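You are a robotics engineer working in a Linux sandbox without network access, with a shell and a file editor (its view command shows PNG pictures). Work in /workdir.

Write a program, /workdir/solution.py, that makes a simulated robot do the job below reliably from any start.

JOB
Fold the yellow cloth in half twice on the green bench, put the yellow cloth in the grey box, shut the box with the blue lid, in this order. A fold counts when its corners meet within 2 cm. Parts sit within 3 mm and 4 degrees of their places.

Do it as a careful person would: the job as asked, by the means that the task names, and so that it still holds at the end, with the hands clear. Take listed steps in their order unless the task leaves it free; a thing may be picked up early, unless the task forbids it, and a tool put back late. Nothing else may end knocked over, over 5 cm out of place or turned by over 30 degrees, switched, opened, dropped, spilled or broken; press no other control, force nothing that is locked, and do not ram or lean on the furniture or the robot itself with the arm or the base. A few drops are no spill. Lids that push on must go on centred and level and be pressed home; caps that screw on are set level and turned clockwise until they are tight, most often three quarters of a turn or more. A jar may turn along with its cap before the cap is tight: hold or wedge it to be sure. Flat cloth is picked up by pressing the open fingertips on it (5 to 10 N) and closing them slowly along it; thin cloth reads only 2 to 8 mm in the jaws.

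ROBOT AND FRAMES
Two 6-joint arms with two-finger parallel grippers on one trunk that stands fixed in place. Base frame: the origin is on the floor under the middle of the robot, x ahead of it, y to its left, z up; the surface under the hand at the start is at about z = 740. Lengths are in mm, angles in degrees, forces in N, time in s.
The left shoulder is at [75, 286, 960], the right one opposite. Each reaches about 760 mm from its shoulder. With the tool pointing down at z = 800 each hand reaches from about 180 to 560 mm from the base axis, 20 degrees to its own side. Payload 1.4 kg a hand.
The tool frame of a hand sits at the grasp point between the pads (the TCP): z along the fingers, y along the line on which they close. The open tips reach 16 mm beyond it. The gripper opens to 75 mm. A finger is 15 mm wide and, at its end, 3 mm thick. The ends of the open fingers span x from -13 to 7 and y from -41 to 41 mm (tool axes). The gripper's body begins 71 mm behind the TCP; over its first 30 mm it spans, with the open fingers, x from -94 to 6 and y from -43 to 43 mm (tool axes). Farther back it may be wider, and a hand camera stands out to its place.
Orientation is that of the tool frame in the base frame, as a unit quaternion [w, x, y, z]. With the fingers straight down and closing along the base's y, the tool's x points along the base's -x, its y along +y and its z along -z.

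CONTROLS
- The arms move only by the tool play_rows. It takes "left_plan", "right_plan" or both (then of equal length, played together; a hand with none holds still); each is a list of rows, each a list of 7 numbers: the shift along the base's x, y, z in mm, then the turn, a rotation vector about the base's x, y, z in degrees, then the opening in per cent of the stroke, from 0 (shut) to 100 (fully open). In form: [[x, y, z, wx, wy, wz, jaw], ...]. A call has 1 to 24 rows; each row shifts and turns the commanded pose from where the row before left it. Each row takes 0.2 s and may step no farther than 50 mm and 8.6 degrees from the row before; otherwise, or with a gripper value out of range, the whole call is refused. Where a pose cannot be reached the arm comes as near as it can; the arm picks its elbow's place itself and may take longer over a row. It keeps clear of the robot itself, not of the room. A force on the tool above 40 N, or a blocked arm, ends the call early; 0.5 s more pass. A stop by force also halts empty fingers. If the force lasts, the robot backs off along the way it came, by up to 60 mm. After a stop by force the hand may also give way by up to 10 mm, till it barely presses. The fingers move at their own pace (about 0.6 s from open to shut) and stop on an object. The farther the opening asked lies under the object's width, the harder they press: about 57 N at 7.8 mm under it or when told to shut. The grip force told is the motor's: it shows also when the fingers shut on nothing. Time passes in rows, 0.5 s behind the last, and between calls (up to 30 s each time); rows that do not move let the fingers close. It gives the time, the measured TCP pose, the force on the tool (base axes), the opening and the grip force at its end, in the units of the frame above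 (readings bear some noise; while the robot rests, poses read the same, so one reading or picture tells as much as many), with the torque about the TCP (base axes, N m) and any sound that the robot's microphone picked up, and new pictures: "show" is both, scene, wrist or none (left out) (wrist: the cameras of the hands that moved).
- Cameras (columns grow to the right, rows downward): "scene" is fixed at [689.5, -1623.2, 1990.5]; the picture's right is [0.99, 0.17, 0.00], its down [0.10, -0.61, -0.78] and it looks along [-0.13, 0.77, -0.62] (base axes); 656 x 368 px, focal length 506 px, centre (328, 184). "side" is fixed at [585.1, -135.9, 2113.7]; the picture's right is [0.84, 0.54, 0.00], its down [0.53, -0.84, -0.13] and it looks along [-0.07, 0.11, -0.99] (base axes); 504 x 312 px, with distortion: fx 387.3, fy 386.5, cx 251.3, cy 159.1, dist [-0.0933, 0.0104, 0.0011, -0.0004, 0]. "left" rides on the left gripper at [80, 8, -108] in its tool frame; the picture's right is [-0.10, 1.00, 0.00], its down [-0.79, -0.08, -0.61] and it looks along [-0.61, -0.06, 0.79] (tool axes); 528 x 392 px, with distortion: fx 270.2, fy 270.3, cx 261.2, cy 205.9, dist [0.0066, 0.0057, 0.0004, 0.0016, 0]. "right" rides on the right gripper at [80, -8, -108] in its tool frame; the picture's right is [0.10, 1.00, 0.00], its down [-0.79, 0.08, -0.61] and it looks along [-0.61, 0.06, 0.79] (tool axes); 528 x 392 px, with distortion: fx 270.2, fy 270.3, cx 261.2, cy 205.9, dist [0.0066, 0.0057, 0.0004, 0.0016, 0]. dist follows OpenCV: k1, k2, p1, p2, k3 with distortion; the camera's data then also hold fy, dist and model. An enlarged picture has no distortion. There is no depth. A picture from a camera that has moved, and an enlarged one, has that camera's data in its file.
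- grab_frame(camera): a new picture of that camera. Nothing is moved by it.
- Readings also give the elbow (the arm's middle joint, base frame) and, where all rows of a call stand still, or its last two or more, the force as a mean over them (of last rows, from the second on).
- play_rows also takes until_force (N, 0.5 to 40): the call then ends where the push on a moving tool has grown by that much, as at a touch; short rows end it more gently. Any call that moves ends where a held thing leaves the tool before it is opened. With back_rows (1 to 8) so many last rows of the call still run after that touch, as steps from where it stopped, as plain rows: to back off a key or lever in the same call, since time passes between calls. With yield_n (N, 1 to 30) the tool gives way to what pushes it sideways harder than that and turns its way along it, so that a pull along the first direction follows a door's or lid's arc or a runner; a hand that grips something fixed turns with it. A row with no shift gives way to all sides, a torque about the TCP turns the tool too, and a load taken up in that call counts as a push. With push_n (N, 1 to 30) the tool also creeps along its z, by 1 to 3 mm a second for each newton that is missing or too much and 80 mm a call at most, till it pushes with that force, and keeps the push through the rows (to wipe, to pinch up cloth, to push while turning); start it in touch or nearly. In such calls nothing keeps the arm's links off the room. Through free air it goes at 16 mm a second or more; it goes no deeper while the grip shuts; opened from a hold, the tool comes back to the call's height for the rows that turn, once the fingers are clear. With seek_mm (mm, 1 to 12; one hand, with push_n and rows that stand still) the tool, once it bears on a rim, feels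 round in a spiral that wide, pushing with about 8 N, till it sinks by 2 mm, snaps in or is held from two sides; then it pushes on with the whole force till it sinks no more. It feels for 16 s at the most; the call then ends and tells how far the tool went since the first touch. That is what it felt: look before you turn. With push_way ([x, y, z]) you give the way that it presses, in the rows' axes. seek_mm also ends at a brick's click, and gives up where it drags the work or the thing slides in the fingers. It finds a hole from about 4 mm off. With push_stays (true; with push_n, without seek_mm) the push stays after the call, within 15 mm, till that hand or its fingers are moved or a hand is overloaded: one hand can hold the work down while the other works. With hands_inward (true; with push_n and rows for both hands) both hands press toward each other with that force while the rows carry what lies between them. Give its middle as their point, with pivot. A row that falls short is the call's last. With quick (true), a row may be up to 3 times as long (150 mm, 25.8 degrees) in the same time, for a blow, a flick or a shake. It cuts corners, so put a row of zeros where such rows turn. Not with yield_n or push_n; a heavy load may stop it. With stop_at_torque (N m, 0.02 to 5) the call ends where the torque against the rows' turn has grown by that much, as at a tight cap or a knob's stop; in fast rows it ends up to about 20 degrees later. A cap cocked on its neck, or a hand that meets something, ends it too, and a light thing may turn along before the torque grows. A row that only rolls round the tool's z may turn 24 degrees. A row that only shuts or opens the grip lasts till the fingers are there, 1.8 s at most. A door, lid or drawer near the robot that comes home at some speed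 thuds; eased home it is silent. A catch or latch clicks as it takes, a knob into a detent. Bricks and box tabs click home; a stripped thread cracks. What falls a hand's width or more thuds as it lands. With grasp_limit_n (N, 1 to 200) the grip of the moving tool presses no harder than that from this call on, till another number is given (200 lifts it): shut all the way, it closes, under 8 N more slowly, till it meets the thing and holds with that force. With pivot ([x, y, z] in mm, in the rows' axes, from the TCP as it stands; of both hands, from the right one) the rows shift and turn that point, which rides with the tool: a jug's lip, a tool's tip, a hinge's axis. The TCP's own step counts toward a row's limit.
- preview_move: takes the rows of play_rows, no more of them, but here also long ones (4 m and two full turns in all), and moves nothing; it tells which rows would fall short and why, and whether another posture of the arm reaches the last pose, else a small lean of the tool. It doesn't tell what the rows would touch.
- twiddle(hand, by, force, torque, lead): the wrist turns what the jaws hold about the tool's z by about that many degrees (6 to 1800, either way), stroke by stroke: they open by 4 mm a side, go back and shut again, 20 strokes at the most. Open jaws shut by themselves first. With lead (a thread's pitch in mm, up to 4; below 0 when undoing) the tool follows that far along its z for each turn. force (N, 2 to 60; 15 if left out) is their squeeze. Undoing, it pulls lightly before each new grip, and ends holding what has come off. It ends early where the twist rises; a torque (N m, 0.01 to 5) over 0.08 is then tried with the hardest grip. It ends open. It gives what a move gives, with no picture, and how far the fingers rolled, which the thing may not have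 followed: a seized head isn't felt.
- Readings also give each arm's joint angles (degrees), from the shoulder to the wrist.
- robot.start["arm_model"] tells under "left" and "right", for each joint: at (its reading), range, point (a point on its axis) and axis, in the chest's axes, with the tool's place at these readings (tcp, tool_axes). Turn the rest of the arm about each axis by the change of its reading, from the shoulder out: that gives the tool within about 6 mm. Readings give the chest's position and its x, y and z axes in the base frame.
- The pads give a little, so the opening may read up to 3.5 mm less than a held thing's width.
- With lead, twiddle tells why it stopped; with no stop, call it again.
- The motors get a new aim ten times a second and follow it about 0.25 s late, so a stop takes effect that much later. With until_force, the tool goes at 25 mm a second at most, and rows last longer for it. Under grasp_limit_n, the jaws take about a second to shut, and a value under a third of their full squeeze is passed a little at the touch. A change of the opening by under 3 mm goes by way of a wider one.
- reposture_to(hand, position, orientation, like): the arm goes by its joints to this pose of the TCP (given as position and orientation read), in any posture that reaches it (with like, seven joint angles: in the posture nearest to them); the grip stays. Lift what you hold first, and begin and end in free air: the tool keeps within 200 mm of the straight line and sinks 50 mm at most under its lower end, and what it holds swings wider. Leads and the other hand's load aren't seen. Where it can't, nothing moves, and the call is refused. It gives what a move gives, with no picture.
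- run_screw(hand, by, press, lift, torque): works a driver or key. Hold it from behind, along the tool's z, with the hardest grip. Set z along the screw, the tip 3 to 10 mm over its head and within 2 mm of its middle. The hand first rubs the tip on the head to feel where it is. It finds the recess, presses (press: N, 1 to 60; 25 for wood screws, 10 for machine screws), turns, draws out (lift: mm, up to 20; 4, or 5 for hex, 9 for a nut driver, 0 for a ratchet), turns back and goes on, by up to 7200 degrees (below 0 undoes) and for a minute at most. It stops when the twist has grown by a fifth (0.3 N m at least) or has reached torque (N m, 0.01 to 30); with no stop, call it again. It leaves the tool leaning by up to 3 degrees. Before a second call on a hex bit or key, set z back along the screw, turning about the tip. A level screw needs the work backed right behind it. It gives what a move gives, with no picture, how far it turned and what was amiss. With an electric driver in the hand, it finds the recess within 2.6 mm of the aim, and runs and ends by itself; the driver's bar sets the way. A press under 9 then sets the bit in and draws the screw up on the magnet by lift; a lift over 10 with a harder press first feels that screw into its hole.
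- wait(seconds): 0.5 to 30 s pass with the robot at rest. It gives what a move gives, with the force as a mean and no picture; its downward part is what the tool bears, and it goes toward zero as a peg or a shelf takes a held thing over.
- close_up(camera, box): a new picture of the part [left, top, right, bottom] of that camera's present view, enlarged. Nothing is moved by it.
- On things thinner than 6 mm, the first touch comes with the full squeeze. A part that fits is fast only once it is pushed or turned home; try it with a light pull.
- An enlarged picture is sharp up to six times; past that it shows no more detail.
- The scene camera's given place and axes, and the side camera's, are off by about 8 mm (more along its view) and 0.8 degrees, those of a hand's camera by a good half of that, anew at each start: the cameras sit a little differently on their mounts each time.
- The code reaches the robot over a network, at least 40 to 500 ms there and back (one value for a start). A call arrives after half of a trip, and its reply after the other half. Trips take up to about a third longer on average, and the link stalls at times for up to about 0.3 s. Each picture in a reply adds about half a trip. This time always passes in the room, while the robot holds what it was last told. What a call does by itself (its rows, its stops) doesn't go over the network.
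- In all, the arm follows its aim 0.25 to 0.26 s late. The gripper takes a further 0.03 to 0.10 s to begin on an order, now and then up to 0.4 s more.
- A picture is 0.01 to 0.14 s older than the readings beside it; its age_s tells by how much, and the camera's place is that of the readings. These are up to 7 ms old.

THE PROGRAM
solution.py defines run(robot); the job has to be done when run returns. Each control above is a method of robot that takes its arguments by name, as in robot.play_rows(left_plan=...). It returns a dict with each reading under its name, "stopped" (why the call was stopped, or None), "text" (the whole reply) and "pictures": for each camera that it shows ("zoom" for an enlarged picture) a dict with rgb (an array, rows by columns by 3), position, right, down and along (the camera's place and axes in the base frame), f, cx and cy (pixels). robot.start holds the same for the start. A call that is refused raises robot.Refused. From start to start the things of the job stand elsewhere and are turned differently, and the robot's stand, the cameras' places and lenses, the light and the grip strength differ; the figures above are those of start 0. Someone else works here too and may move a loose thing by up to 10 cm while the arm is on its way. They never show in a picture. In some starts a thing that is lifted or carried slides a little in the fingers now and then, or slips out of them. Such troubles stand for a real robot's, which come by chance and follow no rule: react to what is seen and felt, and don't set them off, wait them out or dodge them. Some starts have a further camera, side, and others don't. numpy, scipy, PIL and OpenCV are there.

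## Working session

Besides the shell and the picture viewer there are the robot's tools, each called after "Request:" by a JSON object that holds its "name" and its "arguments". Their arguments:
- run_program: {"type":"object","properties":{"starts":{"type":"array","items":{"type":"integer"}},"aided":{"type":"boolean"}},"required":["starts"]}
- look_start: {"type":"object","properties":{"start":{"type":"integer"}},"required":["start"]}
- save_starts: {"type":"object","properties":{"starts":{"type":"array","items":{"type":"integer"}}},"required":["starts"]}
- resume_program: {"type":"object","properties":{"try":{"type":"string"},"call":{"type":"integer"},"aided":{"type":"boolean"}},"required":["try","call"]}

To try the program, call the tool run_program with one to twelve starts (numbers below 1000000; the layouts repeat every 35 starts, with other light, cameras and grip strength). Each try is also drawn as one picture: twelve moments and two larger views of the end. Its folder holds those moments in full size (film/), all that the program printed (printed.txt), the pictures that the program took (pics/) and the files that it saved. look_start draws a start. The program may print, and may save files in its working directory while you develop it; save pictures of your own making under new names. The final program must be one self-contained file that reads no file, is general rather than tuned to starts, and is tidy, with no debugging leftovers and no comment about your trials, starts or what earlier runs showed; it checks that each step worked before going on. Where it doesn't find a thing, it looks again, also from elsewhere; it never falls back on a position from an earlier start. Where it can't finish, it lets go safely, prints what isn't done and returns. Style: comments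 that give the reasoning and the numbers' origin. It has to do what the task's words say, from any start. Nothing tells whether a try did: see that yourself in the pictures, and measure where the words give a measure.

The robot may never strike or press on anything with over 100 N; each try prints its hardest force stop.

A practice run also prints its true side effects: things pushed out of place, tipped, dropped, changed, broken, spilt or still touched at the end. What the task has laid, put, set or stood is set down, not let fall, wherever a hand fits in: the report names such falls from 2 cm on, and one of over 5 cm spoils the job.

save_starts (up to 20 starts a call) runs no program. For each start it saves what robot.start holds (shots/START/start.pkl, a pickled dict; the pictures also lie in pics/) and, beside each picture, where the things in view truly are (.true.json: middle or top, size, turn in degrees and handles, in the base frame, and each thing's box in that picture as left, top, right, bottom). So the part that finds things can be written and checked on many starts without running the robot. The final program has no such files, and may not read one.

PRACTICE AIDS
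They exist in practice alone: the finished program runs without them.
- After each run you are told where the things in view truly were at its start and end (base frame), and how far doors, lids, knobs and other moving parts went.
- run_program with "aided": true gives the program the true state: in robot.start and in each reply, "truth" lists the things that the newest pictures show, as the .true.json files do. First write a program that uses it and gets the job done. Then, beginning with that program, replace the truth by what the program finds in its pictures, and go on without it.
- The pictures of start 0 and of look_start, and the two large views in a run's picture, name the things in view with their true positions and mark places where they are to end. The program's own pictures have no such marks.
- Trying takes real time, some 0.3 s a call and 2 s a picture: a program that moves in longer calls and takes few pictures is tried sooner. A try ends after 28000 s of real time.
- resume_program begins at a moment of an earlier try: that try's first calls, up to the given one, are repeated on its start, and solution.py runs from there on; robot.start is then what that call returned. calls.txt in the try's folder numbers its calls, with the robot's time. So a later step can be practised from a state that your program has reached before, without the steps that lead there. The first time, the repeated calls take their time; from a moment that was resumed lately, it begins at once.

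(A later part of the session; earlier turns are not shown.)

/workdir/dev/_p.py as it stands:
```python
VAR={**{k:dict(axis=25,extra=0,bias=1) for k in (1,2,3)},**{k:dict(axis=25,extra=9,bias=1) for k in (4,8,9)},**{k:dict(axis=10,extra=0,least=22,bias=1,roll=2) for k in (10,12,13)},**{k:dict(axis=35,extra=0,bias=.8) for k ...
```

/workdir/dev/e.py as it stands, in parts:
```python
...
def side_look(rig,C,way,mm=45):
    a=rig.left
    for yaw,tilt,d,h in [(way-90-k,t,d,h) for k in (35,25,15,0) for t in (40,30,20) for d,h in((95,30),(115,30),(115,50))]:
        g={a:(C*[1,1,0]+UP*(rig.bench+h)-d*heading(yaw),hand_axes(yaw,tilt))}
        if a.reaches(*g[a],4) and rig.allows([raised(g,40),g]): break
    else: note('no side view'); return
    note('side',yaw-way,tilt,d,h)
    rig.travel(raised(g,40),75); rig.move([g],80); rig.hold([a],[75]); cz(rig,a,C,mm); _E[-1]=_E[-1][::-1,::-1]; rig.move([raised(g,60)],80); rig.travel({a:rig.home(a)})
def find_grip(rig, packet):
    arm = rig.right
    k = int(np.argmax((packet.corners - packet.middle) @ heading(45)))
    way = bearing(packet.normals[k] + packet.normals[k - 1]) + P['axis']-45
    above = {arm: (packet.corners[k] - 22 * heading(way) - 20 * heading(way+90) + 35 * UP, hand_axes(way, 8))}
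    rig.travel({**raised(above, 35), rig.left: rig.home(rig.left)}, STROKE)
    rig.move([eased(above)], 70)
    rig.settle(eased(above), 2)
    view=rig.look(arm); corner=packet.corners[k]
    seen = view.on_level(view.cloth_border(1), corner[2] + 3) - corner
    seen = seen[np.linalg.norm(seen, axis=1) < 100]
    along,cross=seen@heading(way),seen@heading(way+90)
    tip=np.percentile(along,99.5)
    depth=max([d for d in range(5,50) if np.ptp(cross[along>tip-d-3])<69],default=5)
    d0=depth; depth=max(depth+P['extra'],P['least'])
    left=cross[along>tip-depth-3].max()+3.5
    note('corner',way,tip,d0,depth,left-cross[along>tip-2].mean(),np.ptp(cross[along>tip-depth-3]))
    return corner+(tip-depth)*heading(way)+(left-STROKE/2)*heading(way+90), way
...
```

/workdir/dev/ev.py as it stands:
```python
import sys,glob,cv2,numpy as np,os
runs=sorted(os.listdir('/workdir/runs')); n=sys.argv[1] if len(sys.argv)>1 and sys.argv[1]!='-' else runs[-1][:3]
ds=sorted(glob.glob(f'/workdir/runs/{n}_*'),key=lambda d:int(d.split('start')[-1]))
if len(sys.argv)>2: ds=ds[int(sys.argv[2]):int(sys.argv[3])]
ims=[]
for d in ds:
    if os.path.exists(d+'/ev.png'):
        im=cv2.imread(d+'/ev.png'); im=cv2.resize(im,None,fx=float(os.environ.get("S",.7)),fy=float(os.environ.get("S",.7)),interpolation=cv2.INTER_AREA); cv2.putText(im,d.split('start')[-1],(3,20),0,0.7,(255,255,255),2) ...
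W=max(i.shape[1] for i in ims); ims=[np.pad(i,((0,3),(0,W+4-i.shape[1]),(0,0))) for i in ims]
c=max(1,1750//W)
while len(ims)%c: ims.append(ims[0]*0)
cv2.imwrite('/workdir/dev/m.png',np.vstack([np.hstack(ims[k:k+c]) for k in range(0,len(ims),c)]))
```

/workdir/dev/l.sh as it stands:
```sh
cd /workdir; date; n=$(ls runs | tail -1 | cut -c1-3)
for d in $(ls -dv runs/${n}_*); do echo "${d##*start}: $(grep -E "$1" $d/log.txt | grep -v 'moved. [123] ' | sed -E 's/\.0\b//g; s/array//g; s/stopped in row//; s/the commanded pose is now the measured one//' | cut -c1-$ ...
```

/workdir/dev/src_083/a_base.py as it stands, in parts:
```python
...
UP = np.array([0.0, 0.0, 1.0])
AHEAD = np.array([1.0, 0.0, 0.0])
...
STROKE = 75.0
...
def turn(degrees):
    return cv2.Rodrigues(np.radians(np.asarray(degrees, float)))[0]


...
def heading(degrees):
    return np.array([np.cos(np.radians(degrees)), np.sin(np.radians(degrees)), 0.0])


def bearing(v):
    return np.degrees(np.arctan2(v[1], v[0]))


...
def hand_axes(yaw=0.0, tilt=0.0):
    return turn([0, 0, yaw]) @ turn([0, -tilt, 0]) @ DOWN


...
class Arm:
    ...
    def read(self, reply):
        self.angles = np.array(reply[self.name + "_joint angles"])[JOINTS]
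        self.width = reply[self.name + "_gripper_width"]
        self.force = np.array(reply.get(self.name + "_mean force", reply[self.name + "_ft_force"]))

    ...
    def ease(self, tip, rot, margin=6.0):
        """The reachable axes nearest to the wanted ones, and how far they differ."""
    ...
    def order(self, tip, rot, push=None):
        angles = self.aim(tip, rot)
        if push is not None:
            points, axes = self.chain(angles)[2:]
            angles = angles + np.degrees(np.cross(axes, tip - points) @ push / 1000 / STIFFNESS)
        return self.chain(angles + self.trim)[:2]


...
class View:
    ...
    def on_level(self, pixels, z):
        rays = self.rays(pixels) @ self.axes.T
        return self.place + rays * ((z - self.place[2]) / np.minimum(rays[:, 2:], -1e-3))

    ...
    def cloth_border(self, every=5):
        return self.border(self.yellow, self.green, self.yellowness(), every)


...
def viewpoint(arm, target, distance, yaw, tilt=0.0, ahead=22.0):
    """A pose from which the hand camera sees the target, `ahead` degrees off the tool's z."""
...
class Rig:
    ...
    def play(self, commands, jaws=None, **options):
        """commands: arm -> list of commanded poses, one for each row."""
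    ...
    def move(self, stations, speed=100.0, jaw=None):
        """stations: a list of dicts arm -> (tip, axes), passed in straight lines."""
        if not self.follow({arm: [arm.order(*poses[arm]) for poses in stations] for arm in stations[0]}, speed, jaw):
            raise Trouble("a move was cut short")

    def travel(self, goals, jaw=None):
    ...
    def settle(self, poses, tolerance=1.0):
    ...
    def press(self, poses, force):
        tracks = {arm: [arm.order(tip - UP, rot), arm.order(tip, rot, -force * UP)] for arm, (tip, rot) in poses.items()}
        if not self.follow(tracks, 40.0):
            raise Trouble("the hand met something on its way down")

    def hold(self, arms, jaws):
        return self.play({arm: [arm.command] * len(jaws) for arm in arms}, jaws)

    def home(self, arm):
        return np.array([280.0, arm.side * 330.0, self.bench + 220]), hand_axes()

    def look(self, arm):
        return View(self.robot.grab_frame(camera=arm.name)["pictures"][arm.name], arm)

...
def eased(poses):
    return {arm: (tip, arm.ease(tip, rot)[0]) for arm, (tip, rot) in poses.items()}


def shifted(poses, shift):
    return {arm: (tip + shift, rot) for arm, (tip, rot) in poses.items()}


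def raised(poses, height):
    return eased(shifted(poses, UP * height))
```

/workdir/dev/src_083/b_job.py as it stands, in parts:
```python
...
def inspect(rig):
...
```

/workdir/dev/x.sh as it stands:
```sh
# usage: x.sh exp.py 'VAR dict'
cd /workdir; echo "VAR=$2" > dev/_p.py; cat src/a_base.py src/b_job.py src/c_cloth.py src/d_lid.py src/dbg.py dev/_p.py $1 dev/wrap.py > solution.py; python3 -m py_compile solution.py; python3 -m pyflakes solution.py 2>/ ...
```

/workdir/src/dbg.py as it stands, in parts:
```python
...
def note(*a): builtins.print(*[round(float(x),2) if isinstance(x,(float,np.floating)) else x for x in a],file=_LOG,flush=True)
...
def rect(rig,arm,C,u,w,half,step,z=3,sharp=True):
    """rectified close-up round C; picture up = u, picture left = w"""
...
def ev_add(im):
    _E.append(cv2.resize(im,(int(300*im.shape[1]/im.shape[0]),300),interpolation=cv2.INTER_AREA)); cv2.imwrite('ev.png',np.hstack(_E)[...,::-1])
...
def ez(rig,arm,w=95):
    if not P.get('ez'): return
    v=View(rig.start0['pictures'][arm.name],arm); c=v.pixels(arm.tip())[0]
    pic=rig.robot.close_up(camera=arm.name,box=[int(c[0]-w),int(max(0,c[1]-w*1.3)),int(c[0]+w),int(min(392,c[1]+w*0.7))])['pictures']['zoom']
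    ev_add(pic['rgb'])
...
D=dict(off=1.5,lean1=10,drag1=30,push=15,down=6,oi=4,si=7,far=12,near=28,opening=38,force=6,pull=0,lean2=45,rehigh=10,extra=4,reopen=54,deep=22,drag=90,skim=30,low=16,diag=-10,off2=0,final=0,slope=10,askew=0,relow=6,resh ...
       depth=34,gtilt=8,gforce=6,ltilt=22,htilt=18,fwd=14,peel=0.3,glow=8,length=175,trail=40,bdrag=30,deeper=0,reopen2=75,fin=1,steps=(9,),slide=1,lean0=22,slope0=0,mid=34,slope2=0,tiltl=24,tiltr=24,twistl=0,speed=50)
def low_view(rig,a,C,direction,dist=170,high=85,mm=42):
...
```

```bash
cd /workdir && for f in e5 e6 e9 e11 e13 e14 e15 e16 e17 e18 e19 e20 e21 e23; do echo "== $f: $(grep -E '^def |^#' dev/$f.py | cut -c1-90 | tr '\n' ';')"; done; echo; cat dev/t_flip.py dev/t_away.py | cut -c1-220; cat dev/e16.py | cut -c1-220
```

```text
== e5: def test(rig,a,P,yaw,w,force,tag,n=8,tilt=0,lift=50):;def run(robot):;
== e6: def preview(rig,G):;def run(robot):;
== e9: def run(robot):;
== e11: def run(robot):;
== e13: # opening, force, open_inset | 4 layers: opening, force;def run(robot):;
== e14: # per round: opening, bite, force, tilt, (lean,sweep) left, (lean,sweep) right;def run(robot):;
== e15: def side_by_side(rig, middle, angle, span, lean, spare=0.0):;def sweep(rig, sheet, pins, way, opening, force):;def track(views, sheet, end, bench, shift):;def flip(rig, sheet, loose, P):;def run(robot):;
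== e16: def side_by_side(rig, middle, angle, span, lean, spare=0.0):;def sweep(rig, pins, way, P, watch):;def run(robot):;
== e17: def fold1(rig, sheet, size, site, final, P):;def fold2(rig, sheet, size, loose, P):;def run(robot):;
== e18: def side_by_side(rig, middle, angle, span, leans, spare=0.0):;def sweep(rig, arm, pin, way, opening, force):;def track(views, sheet, end, bench, shift):;def frame(sheet, loose):;def flip(rig, sheet, loose):;def run(robot):;
== e19: def sweep(rig, arm, pin, way, opening, force, gap):;def pack(rig, packet, loose, size):;def run(robot):;
== e20: def blade(edge, yaw, lean, opening, tilt=10):;def pack(rig, packet, loose, size):;def run(robot):;
== e21: def blade(edge, yaw, lean, opening, s=1, tilt=10):;def run(robot):;
== e23: # per round, per hand: opening, bite, force, lean (a number, or -h for asin(h/w));def blade(edge, yaw, lean, opening, roll, tilt=8):;def run(robot):;

import pickle,types,sys
exec(open('/workdir/src/a_base.py').read()); exec(open('/workdir/src/b_job.py').read())
def note(*a): pass
st=pickle.load(open('/workdir/shots/0/start.pkl','rb'))
rig=Rig(types.SimpleNamespace(start=st)); print(rig.left.lengths, rig.left.shoulder, rig.left.base, rig.left.limits.tolist(), rig.left.wrist)
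T=((26,26),(20,32),(32,20),(14,38),(38,14),(8,44),(44,8))
for th in (45,35,20,0):
  for name,lean,z in (('pick',3,741),('rel0',0,750),('rel-20',-20,750)):
    print('theta',th,name)
    for x in range(280,560,20):
        row=''
        for y in range(-160,121,20):
            ok=[i for i,t in enumerate(T) if all(a.reaches(*p,4.0) for a,p in pair(rig,np.array([x,y,z*1.]),th,110,t,lean).items())]
            row+=str(ok[0]) if ok else '.'
        if row.strip('.'): print(' ',x,row)
import pickle,types,sys
exec(open('src/a_base.py').read()); exec(open('src/b_job.py').read())
def note(*a): pass
st=pickle.load(open('shots/1/start.pkl','rb'))
rig=Rig(types.SimpleNamespace(start=st))
for angle in (-55,-45,-35):
    print('angle',angle)
    h=heading(angle)
    for x in range(360,520,20):
        row=''
        for y in range(-40,161,40):
            site=np.array([x,y,740.])
            rel=pair(rig,site+(57+15)*h+14*UP,angle,285,(10,10),-10)
            c=[a.ease(*p)[1] for a,p in rel.items()]
            t=pinch_tilts(rig,SECOND,site,wrap(angle+90,180),140,10)
            row+=f'  {c[0]:3.0f}/{c[1]:3.0f} {"--" if t is None else int(t[0]):>2}'
        print(x,row)
TILTS=((26,26),(20,32),(32,20),(14,38),(38,14))
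def side_by_side(rig, middle, angle, span, lean, spare=0.0):
    for tilts in TILTS:
        if all(arm.reaches(tip + spare * way, rot, 4.0) for arm, (tip, rot) in pair(rig, middle, angle, span, tilts, lean).items()
               for way in (unit((tip - arm.base) * [1, 1, 0]), -AHEAD)):
            return np.array(tilts, float)
    return None

def sweep(rig, pins, way, P, watch):
    arms=list(pins); opening,force=P['opening'],P['force']
    grips=shifted(pins,-way*opening/2)
    rig.travel(raised(grips,70),opening)
    rig.move([shifted(grips,12*UP)],80); rig.settle(shifted(grips,12*UP))
    rig.press(grips,force); show(rig,'press',arms,grips); tipzoom(rig,watch,'X',90)
    marks=np.linspace(opening,0,5); side={a:P['side'] for a in arms}
    for j0,j1 in zip(marks,marks[1:]):
        jaws=list(np.linspace(j0,j1,4)[1:])
        if j1==0: jaws+=[0,0]
        rig.play({a:[a.order(t-way*j/2,r,-force*UP+side[a]*way) for j in jaws] for a,(t,r) in pins.items()},jaws)
        for a in arms:
            e=turn_vector(a.pose()[1]@pins[a][1].T)
            lag=(pins[a][0]-way*a.width/2-a.tip())@way
            note('  step',a.name[0],'w',a.width,'lag',lag,'z',a.tip()[2]-rig.bench,'lean',P['lean']-e@np.cross(UP,way),'F',a.force@way,a.force[2])
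            side[a]=float(np.clip(side[a]+P['gain']*lag,0,10))
        tipzoom(rig,watch,'X',90)
    for a in arms: a.trim=np.zeros(6)
    rig.move([pins],80)

def run(robot):
    rig,kw=resume(robot); sheet=Sheet(*kw['sheet']); loose=kw['loose']
    note('VAR',P)
    bite,opening,force,lean=P['bite'],P['opening'],P['force'],P['lean']
    k=sheet.facing(loose); way=unit(sheet.edges[k]); way=way*np.sign(way[0]); angle=bearing(way)
    near,far=sheet.facing(-way),sheet.facing(way)
    ends=[sheet.on_edge(near,share)+bite*way+UP for share in (20/sheet.lengths[near],1-20/sheet.lengths[near])]
    across=np.cross(UP,way); span=(ends[0]-ends[1])@across; middle=(ends[0]+ends[1])/2
    tilts=side_by_side(rig,middle-way*opening/2,angle,span,lean)
    def at(mid,tilts,lean,extra=0): 
        return {a:(t+way*a.side*((ends[0]-ends[1])@way)/2*extra,r) for a,(t,r) in pair(rig,mid,angle,span,tilts,lean).items()}
    pins=at(middle,tilts,lean,1)
    watch=rig.left if loose@across>0 else rig.right
    sweep(rig,pins,way,P,watch)
    rig.move([eased(at(middle+15*way+45*UP,tilts,0,1))],50); show(rig,'up')
    tipzoom(rig,watch,'X',130)
```

```bash
cd /workdir && cp dev/e.py dev/e38.py && python3 - <<'E'
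s=open('dev/e38.py').read()
head=s[:s.index('def find_grip')]
new='''
D.update(w0=46,shove=22,tforce=4,side=3,troll=4,tway=12,ta=10,chord=69,axis=45)
def corner_outline(rig,corner,way,back):
    arm=rig.right
    above = {arm: (corner - back + 35 * UP, hand_axes(way, 8))}
    rig.move([raised(above, 25)], 100, STROKE) if np.linalg.norm(arm.tip()-corner)<100 else rig.travel({**raised(above, 35), rig.left: rig.home(rig.left)}, STROKE)
    rig.move([eased(above)], 70)
    rig.settle(eased(above), 2)
    view=rig.look(arm)
    seen = view.on_level(view.cloth_border(1), corner[2] + 3)
    return seen[np.linalg.norm(seen-corner, axis=1) < 80]-3*UP
def even_up(rig, packet):
    arm = rig.right
    k = int(np.argmax((packet.corners - packet.middle) @ heading(45)))
    way = bearing(packet.normals[k] + packet.normals[k - 1]) - 45 + P['tway']
    left=heading(way+90)
    seen=corner_outline(rig,packet.corners[k],way,25*heading(way)+15*left)
    reach=seen@heading(way+55); top=seen[reach>np.percentile(reach,99)].mean(0)
    w0=P['w0']; pin=top-P['ta']*heading(way)-(w0-3)*left+1.5*UP
    rot=arm.ease(pin+w0/2*left,turn(-P['troll']*heading(way))@hand_axes(way,8))[0]
    at=lambda jaw:{arm:(pin+jaw/2*left,rot)}
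    rig.move([shifted(at(w0),20*UP),shifted(at(w0),9*UP)],60,w0); rig.settle(shifted(at(w0),9*UP))
    rig.press(at(w0),P['tforce'])
    jaws=list(np.linspace(w0,w0-3-P['shove'],8)[1:]); jaws+=jaws[-1:]*2
    rig.play({arm:[arm.order(*at(j)[arm],-P['tforce']*UP-P['side']*left) for j in jaws]},jaws)
    got=lambda:(top-arm.tip())@left-arm.width/2
    note('tent',top-packet.corners[k],'pushed',got(),'w',arm.width,'z',arm.tip()[2]-rig.bench)
    P['ez']=1; ez(rig,arm)
    arm.trim=np.zeros(6); here={arm:(arm.tip(),rot)}
    rig.move([shifted(here,6*UP),raised(here,40)],40)
    return top-P['shove']*left, way-P['tway']+45
def find_grip(rig, corner, way):
    way+=P['axis']-45
    seen=corner_outline(rig,corner,way,25*heading(way))-corner
    along,cross=seen@heading(way),seen@heading(way+90)
    tip=np.percentile(along,99.5)
    depth=max([d for d in range(5,50) if np.ptp(cross[along>tip-d-3])<P['chord']],default=5)
    band=cross[along>tip-depth-3]
    note('corner',way,tip,depth,band.min(),band.max())
    return corner+(tip-depth)*heading(way)+(band.min()+band.max())/2*heading(way+90), way
def gather(rig, grip, way):
    arm = rig.right
    grips = eased({arm: (grip, hand_axes(way, 8))})
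    rig.move([shifted(grips, 35 * UP), shifted(grips, 9 * UP)], 60, STROKE)
    rig.settle(shifted(grips, 9 * UP))
    rig.press(grips, P['gforce'])
    rig.hold([arm],list(np.linspace(STROKE, 0, 20)[1:]) + [0, 0])
    note('gather',arm.width)
    arm.trim = np.zeros(6)
    rig.move([grips], 60)
    return grips
def top_view(rig,C):
    a=rig.right
    rig.travel({a:viewpoint(a,C,220,30,-18,18)},75); rig.robot.wait(seconds=10)
    ev_add(rect(rig,a,C,AHEAD,heading(90),37.5,.25,5))
def stow(rig):
    a=rig.right; packet=inspect(rig); C,way=even_up(rig,packet)
    top_view(rig,C-10*heading(45)); rig.travel({a:rig.home(a)}); low_view(rig,rig.left,C,-110,150,75,32)
    grip,way=find_grip(rig,C,way)
    grips=gather(rig,grip,way)
    rig.move([eased(shifted(grips,60*UP-18*heading(45)))],60); side_look(rig,grip+45*UP,45); note('gather lifted',a.width)
    grips=eased(shifted(grips,4*UP+10*heading(45))); rig.move([shifted(grips,12*UP-8*heading(45)),grips],50)
    rig.hold([a], [8, 14, 20, 26, 26]); rig.move([raised(grips, 40), raised(grips, 80)], 60)
    C=grips[a][0]*[1,1,0]+UP*rig.bench+22*heading(way)
    top_view(rig,C-5*heading(45)); rig.travel({a:rig.home(a)})
    low_view(rig,rig.left,C,-110,150,75,32)
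    raise Done
'''
open('dev/e.py','w').write(head+new)
E
bash dev/x.sh dev/e.py "{**{k:dict(w0=46) for k in (1,2,3,4)},**{k:dict(w0=46,shove=28,tforce=6,side=5) for k in (8,9,10,12)},**{k:dict(w0=64,shove=28,troll=3) for k in (13,14,22,23)}}"
```

```text
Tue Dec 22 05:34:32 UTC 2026
```

Request:
{"name": "run_program", "arguments": {"starts": [1,2,3,4,8,9,10,12,13,14,22,23], "aided": true}}

```text
start 1: the program ran to its end; ended at 236 s after 134 calls; force stops 0; side effects: none; picture: runs/089_start1/film.png
truly, at the start (base frame, mm): yellow cloth middle [479.0, -72.0, 741.0]; green bench top [599.0, -50.0, 740.0], turned -90.0 degrees; box top [450.0, -370.0, 744.0], turned -90.0 degrees; blue lid middle [436.0, 246.0, 758.0], turned 1.0 degrees; grey box middle [450.0, -370.0, 762.0], turned -90.0 degrees
truly, at the end (base frame, mm): yellow cloth middle [462.0, -18.0, 746.0]; green bench top [599.0, -50.0, 740.0], turned -90.0 degrees; box top [450.0, -370.0, 744.0], turned -90.0 degrees; blue lid middle [418.0, 297.0, 758.0], turned 1.0 degrees; grey box middle [450.0, -370.0, 762.0], turned -90.0 degrees

start 2: the program ran to its end; ended at 232 s after 131 calls; force stops 0; side effects: none; picture: runs/089_start2/film.png
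truly, at the start (base frame, mm): yellow cloth middle [447.0, -26.0, 741.0]; green bench top [549.0, -50.0, 740.0], turned -90.0 degrees; box top [400.0, -370.0, 744.0], turned -90.0 degrees; blue lid middle [412.0, 326.0, 758.0], turned -103.0 degrees; grey box middle [400.0, -370.0, 762.0], turned -90.0 degrees
truly, at the end (base frame, mm): yellow cloth middle [452.0, -9.0, 745.0]; green bench top [549.0, -50.0, 740.0], turned -90.0 degrees; box top [400.0, -370.0, 744.0], turned -90.0 degrees; blue lid middle [412.0, 326.0, 758.0], turned -103.0 degrees; grey box middle [400.0, -370.0, 762.0], turned -90.0 degrees

start 3: the program ran to its end; ended at 243 s after 132 calls; force stops 0; side effects: none; picture: runs/089_start3/film.png
truly, at the start (base frame, mm): yellow cloth middle [392.0, 21.0, 741.0]; green bench top [549.0, 0.0, 740.0], turned -90.0 degrees; box top [400.0, -320.0, 744.0], turned -90.0 degrees; blue lid middle [432.0, 356.0, 758.0], turned 54.0 degrees; grey box middle [400.0, -320.0, 762.0], turned -90.0 degrees
truly, at the end (base frame, mm): yellow cloth middle [459.0, 24.0, 749.0]; green bench top [549.0, 0.0, 740.0], turned -90.0 degrees; box top [400.0, -320.0, 744.0], turned -90.0 degrees; blue lid middle [432.0, 356.0, 758.0], turned 54.0 degrees; grey box middle [400.0, -320.0, 762.0], turned -90.0 degrees

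start 4: the program ran to its end; ended at 241 s after 129 calls; force stops 0; side effects: none; picture: runs/089_start4/film.png
truly, at the start (base frame, mm): yellow cloth middle [375.0, 2.0, 741.0]; green bench top [549.0, 0.0, 740.0], turned -90.0 degrees; box top [400.0, -320.0, 744.0], turned -90.0 degrees; blue lid middle [519.0, 420.0, 758.0], turned 106.0 degrees; grey box middle [400.0, -320.0, 762.0], turned -90.0 degrees
truly, at the end (base frame, mm): yellow cloth middle [426.0, 59.0, 747.0]; green bench top [549.0, 0.0, 740.0], turned -90.0 degrees; box top [400.0, -320.0, 744.0], turned -90.0 degrees; blue lid middle [519.0, 420.0, 758.0], turned 106.0 degrees; grey box middle [400.0, -320.0, 762.0], turned -90.0 degrees

start 8: the program ran to its end; ended at 232 s after 130 calls; force stops 0; side effects: none; picture: runs/089_start8/film.png
truly, at the start (base frame, mm): yellow cloth middle [514.0, -42.0, 741.0]; green bench top [649.0, -50.0, 740.0], turned -90.0 degrees; box top [500.0, -370.0, 744.0], turned -90.0 degrees; blue lid middle [570.0, 317.0, 758.0], turned 94.0 degrees; grey box middle [500.0, -370.0, 762.0], turned -90.0 degrees
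truly, at the end (base frame, mm): yellow cloth middle [473.0, 2.0, 747.0]; green bench top [649.0, -50.0, 740.0], turned -90.0 degrees; box top [500.0, -370.0, 744.0], turned -90.0 degrees; blue lid middle [570.0, 317.0, 758.0], turned 94.0 degrees; grey box middle [500.0, -370.0, 762.0], turned -90.0 degrees

start 9: the program ran to its end; ended at 229 s after 131 calls; force stops 0; side effects: none; picture: runs/089_start9/film.png
truly, at the start (base frame, mm): yellow cloth middle [396.0, -46.0, 741.0]; green bench top [549.0, 0.0, 740.0], turned -90.0 degrees; box top [400.0, -320.0, 744.0], turned -90.0 degrees; blue lid middle [459.0, 301.0, 758.0], turned -161.0 degrees; grey box middle [400.0, -320.0, 762.0], turned -90.0 degrees
truly, at the end (base frame, mm): yellow cloth middle [459.0, 14.0, 745.0]; green bench top [549.0, 0.0, 740.0], turned -90.0 degrees; box top [400.0, -320.0, 744.0], turned -90.0 degrees; blue lid middle [369.0, 309.0, 758.0], turned -163.0 degrees; grey box middle [400.0, -320.0, 762.0], turned -90.0 degrees

start 10: the program ran to its end; ended at 264 s after 132 calls; force stops 0; side effects: none; picture: runs/089_start10/film.png
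truly, at the start (base frame, mm): yellow cloth middle [380.0, -56.0, 741.0]; green bench top [549.0, -50.0, 740.0], turned -90.0 degrees; box top [400.0, -370.0, 744.0], turned -90.0 degrees; blue lid middle [454.0, 301.0, 758.0], turned 178.0 degrees; grey box middle [400.0, -370.0, 762.0], turned -90.0 degrees
truly, at the end (base frame, mm): yellow cloth middle [453.0, -15.0, 745.0]; green bench top [549.0, -50.0, 740.0], turned -90.0 degrees; box top [400.0, -370.0, 744.0], turned -90.0 degrees; blue lid middle [454.0, 301.0, 758.0], turned 178.0 degrees; grey box middle [400.0, -370.0, 762.0], turned -90.0 degrees

start 12: the program ran to its end; ended at 230 s after 130 calls; force stops 0; side effects: none; picture: runs/089_start12/film.png
truly, at the start (base frame, mm): yellow cloth middle [458.0, -19.0, 741.0]; green bench top [599.0, 0.0, 740.0], turned -90.0 degrees; box top [450.0, -320.0, 744.0], turned -90.0 degrees; blue lid middle [472.0, 371.0, 758.0], turned 111.0 degrees; grey box middle [450.0, -320.0, 762.0], turned -90.0 degrees
truly, at the end (base frame, mm): yellow cloth middle [487.0, 2.0, 746.0]; green bench top [599.0, 0.0, 740.0], turned -90.0 degrees; box top [450.0, -320.0, 744.0], turned -90.0 degrees; blue lid middle [472.0, 371.0, 758.0], turned 111.0 degrees; grey box middle [450.0, -320.0, 762.0], turned -90.0 degrees

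start 13: the program ran to its end; ended at 234 s after 134 calls; force stops 0; side effects: none; picture: runs/089_start13/film.png
truly, at the start (base frame, mm): yellow cloth middle [426.0, -17.0, 741.0]; green bench top [599.0, 0.0, 740.0], turned -90.0 degrees; box top [450.0, -320.0, 744.0], turned -90.0 degrees; blue lid middle [504.0, 355.0, 758.0], turned 124.0 degrees; grey box middle [450.0, -320.0, 762.0], turned -90.0 degrees
truly, at the end (base frame, mm): yellow cloth middle [448.0, 8.0, 746.0]; green bench top [599.0, 0.0, 740.0], turned -90.0 degrees; box top [450.0, -320.0, 744.0], turned -90.0 degrees; blue lid middle [504.0, 355.0, 758.0], turned 124.0 degrees; grey box middle [450.0, -320.0, 762.0], turned -90.0 degrees

start 14: the program ran to its end; ended at 232 s after 133 calls; force stops 0; side effects: none; picture: runs/089_start14/film.png
truly, at the start (base frame, mm): yellow cloth middle [416.0, -40.0, 741.0]; green bench top [549.0, -50.0, 740.0], turned -90.0 degrees; box top [400.0, -370.0, 744.0], turned -90.0 degrees; blue lid middle [440.0, 389.0, 758.0], turned -97.0 degrees; grey box middle [400.0, -370.0, 762.0], turned -90.0 degrees
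truly, at the end (base frame, mm): yellow cloth middle [437.0, -15.0, 746.0]; green bench top [549.0, -50.0, 740.0], turned -90.0 degrees; box top [400.0, -370.0, 744.0], turned -90.0 degrees; blue lid middle [440.0, 389.0, 758.0], turned -97.0 degrees; grey box middle [400.0, -370.0, 762.0], turned -90.0 degrees

start 22: the program ran to its end; ended at 252 s after 130 calls; force stops 0; side effects: none; picture: runs/089_start22/film.png
truly, at the start (base frame, mm): yellow cloth middle [412.0, -37.0, 741.0]; green bench top [549.0, -50.0, 740.0], turned -90.0 degrees; box top [400.0, -370.0, 744.0], turned -90.0 degrees; blue lid middle [371.0, 266.0, 758.0], turned 139.0 degrees; grey box middle [400.0, -370.0, 762.0], turned -90.0 degrees
truly, at the end (base frame, mm): yellow cloth middle [459.0, -25.0, 747.0]; green bench top [549.0, -50.0, 740.0], turned -90.0 degrees; box top [400.0, -370.0, 744.0], turned -90.0 degrees; blue lid middle [371.0, 266.0, 758.0], turned 139.0 degrees; grey box middle [400.0, -370.0, 762.0], turned -90.0 degrees

start 23: the program ran to its end; ended at 276 s after 134 calls; force stops 0; side effects: none; picture: runs/089_start23/film.png
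truly, at the start (base frame, mm): yellow cloth middle [369.0, -37.0, 741.0]; green bench top [549.0, -50.0, 740.0], turned -90.0 degrees; box top [400.0, -370.0, 744.0], turned -90.0 degrees; blue lid middle [507.0, 324.0, 758.0], turned 144.0 degrees; grey box middle [400.0, -370.0, 762.0], turned -90.0 degrees
truly, at the end (base frame, mm): yellow cloth middle [464.0, -15.0, 745.0]; green bench top [549.0, -50.0, 740.0], turned -90.0 degrees; box top [400.0, -370.0, 744.0], turned -90.0 degrees; blue lid middle [507.0, 324.0, 758.0], turned 144.0 degrees; grey box middle [400.0, -370.0, 762.0], turned -90.0 degrees
```

```bash
cd /workdir && W=110 bash dev/l.sh 'TROUBLE|^extents|VAR|gather|^corner|^tent|in box|seat miss|END'; S=.66 python3 dev/ev.py - 0 6; cp dev/m.png dev/m2.png; S=.66 python3 dev/ev.py - 6 12
```

```text
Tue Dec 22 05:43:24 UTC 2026
1: VAR {'w0': 46}|extents [110, 127] 7.3 3.1|tent [2.7 5.2 0. ] pushed 23.66 w 20 z 2.22|corner 44.85 7.15 22 -18.68 49.41|gather 3|gather lifted 2.8|
2: VAR {'w0': 46}|extents [118, 110] 3.7 2.8|tent [2.7 1.9 0. ] pushed 31.78 w 20 z 3.83|corner 49.8 10.86 25 -25.08 43.06|gather 2.6|gather lifted 2.6|
3: VAR {'w0': 46}|extents [116, 117] 7 3.1|tent [2.  3.5 0. ] pushed 33.69 w 20.6 z 2.86|corner 47.31 3.6 28 -22.12 45.8|gather 5.2|gather lifted 5.2|
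4: VAR {'w0': 46}|extents [115, 115] 7 3.1|tent [0.7 4.3 0. ] pushed 31.32 w 20.6 z 1.87|corner 46.47 6.17 33 -24.21 43.96|gather 4.4|gather lifted 4.4|
8: VAR {'w0': 46, 'shove': 28, 'tforce': 6, 'side': 5}|extents [107, 112] 3.7 3.4|tent [3.2 5.5 0. ] pushed 35.6 w 13.7 z 0.6|corner 48.29 10.12 31 -12.53 55.86|gather 4|gather lifted 3.8|
9: VAR {'w0': 46, 'shove': 28, 'tforce': 6, 'side': 5}|extents [124, 113] 4.5 3|tent [-1.1  2.9  0. ] pushed 45.57 w 14.8 z 2.93|corner 47.05 8.39 24 -26.01 42.12|gather 4.4|gather lifted 4.4|
10: VAR {'w0': 46, 'shove': 28, 'tforce': 6, 'side': 5}|extents [118, 113] 3.8 2.6|tent [3.9 7.  0. ] pushed 34.76 w 13.2 z 3.42|corner 46.44 5.64 30 -15.02 53.17|gather 4.8|gather lifted 4.6|
12: VAR {'w0': 46, 'shove': 28, 'tforce': 6, 'side': 5}|extents [120, 112] 4.2 3.4|tent [-0.9  3.8  0. ] pushed 50.99 w 13.9 z 1.19|corner 46.04 14.3 36 -33.76 34.7|gather 3.7|gather lifted 3.6|
13: VAR {'w0': 64, 'shove': 28, 'troll': 3}|extents [120, 114] 4 2.9|tent [4.  2.9 0. ] pushed 27.02 w 32.8 z 3.15|corner 42.73 10.2 32 -12.47 55.19|gather 3.7|gather lifted 3.6|
14: VAR {'w0': 64, 'shove': 28, 'troll': 3}|extents [122, 116] 4.3 3.3|tent [8.7 6.  0. ] pushed 28.22 w 32 z 2.93|corner 41.71 5.86 26 -7.54 60.08|gather 3.5|gather lifted 3.5|
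22: VAR {'w0': 64, 'shove': 28, 'troll': 3}|extents [120, 124] 10.8 4.4|tent [-2.5  3.3  0. ] pushed 39.23 w 31.3 z 3.21|corner 48.33 7.15 22 -30.54 37.26|gather 3.8|gather lifted 3.4|
23: VAR {'w0': 64, 'shove': 28, 'troll': 3}|extents [130, 125] 4.4 3|tent [4.3 6.6 0. ] pushed 38.42 w 32.5 z 3.76|corner 43.41 11.58 19 -19.7 48.88|gather 2|gather lifted 1.9|
```

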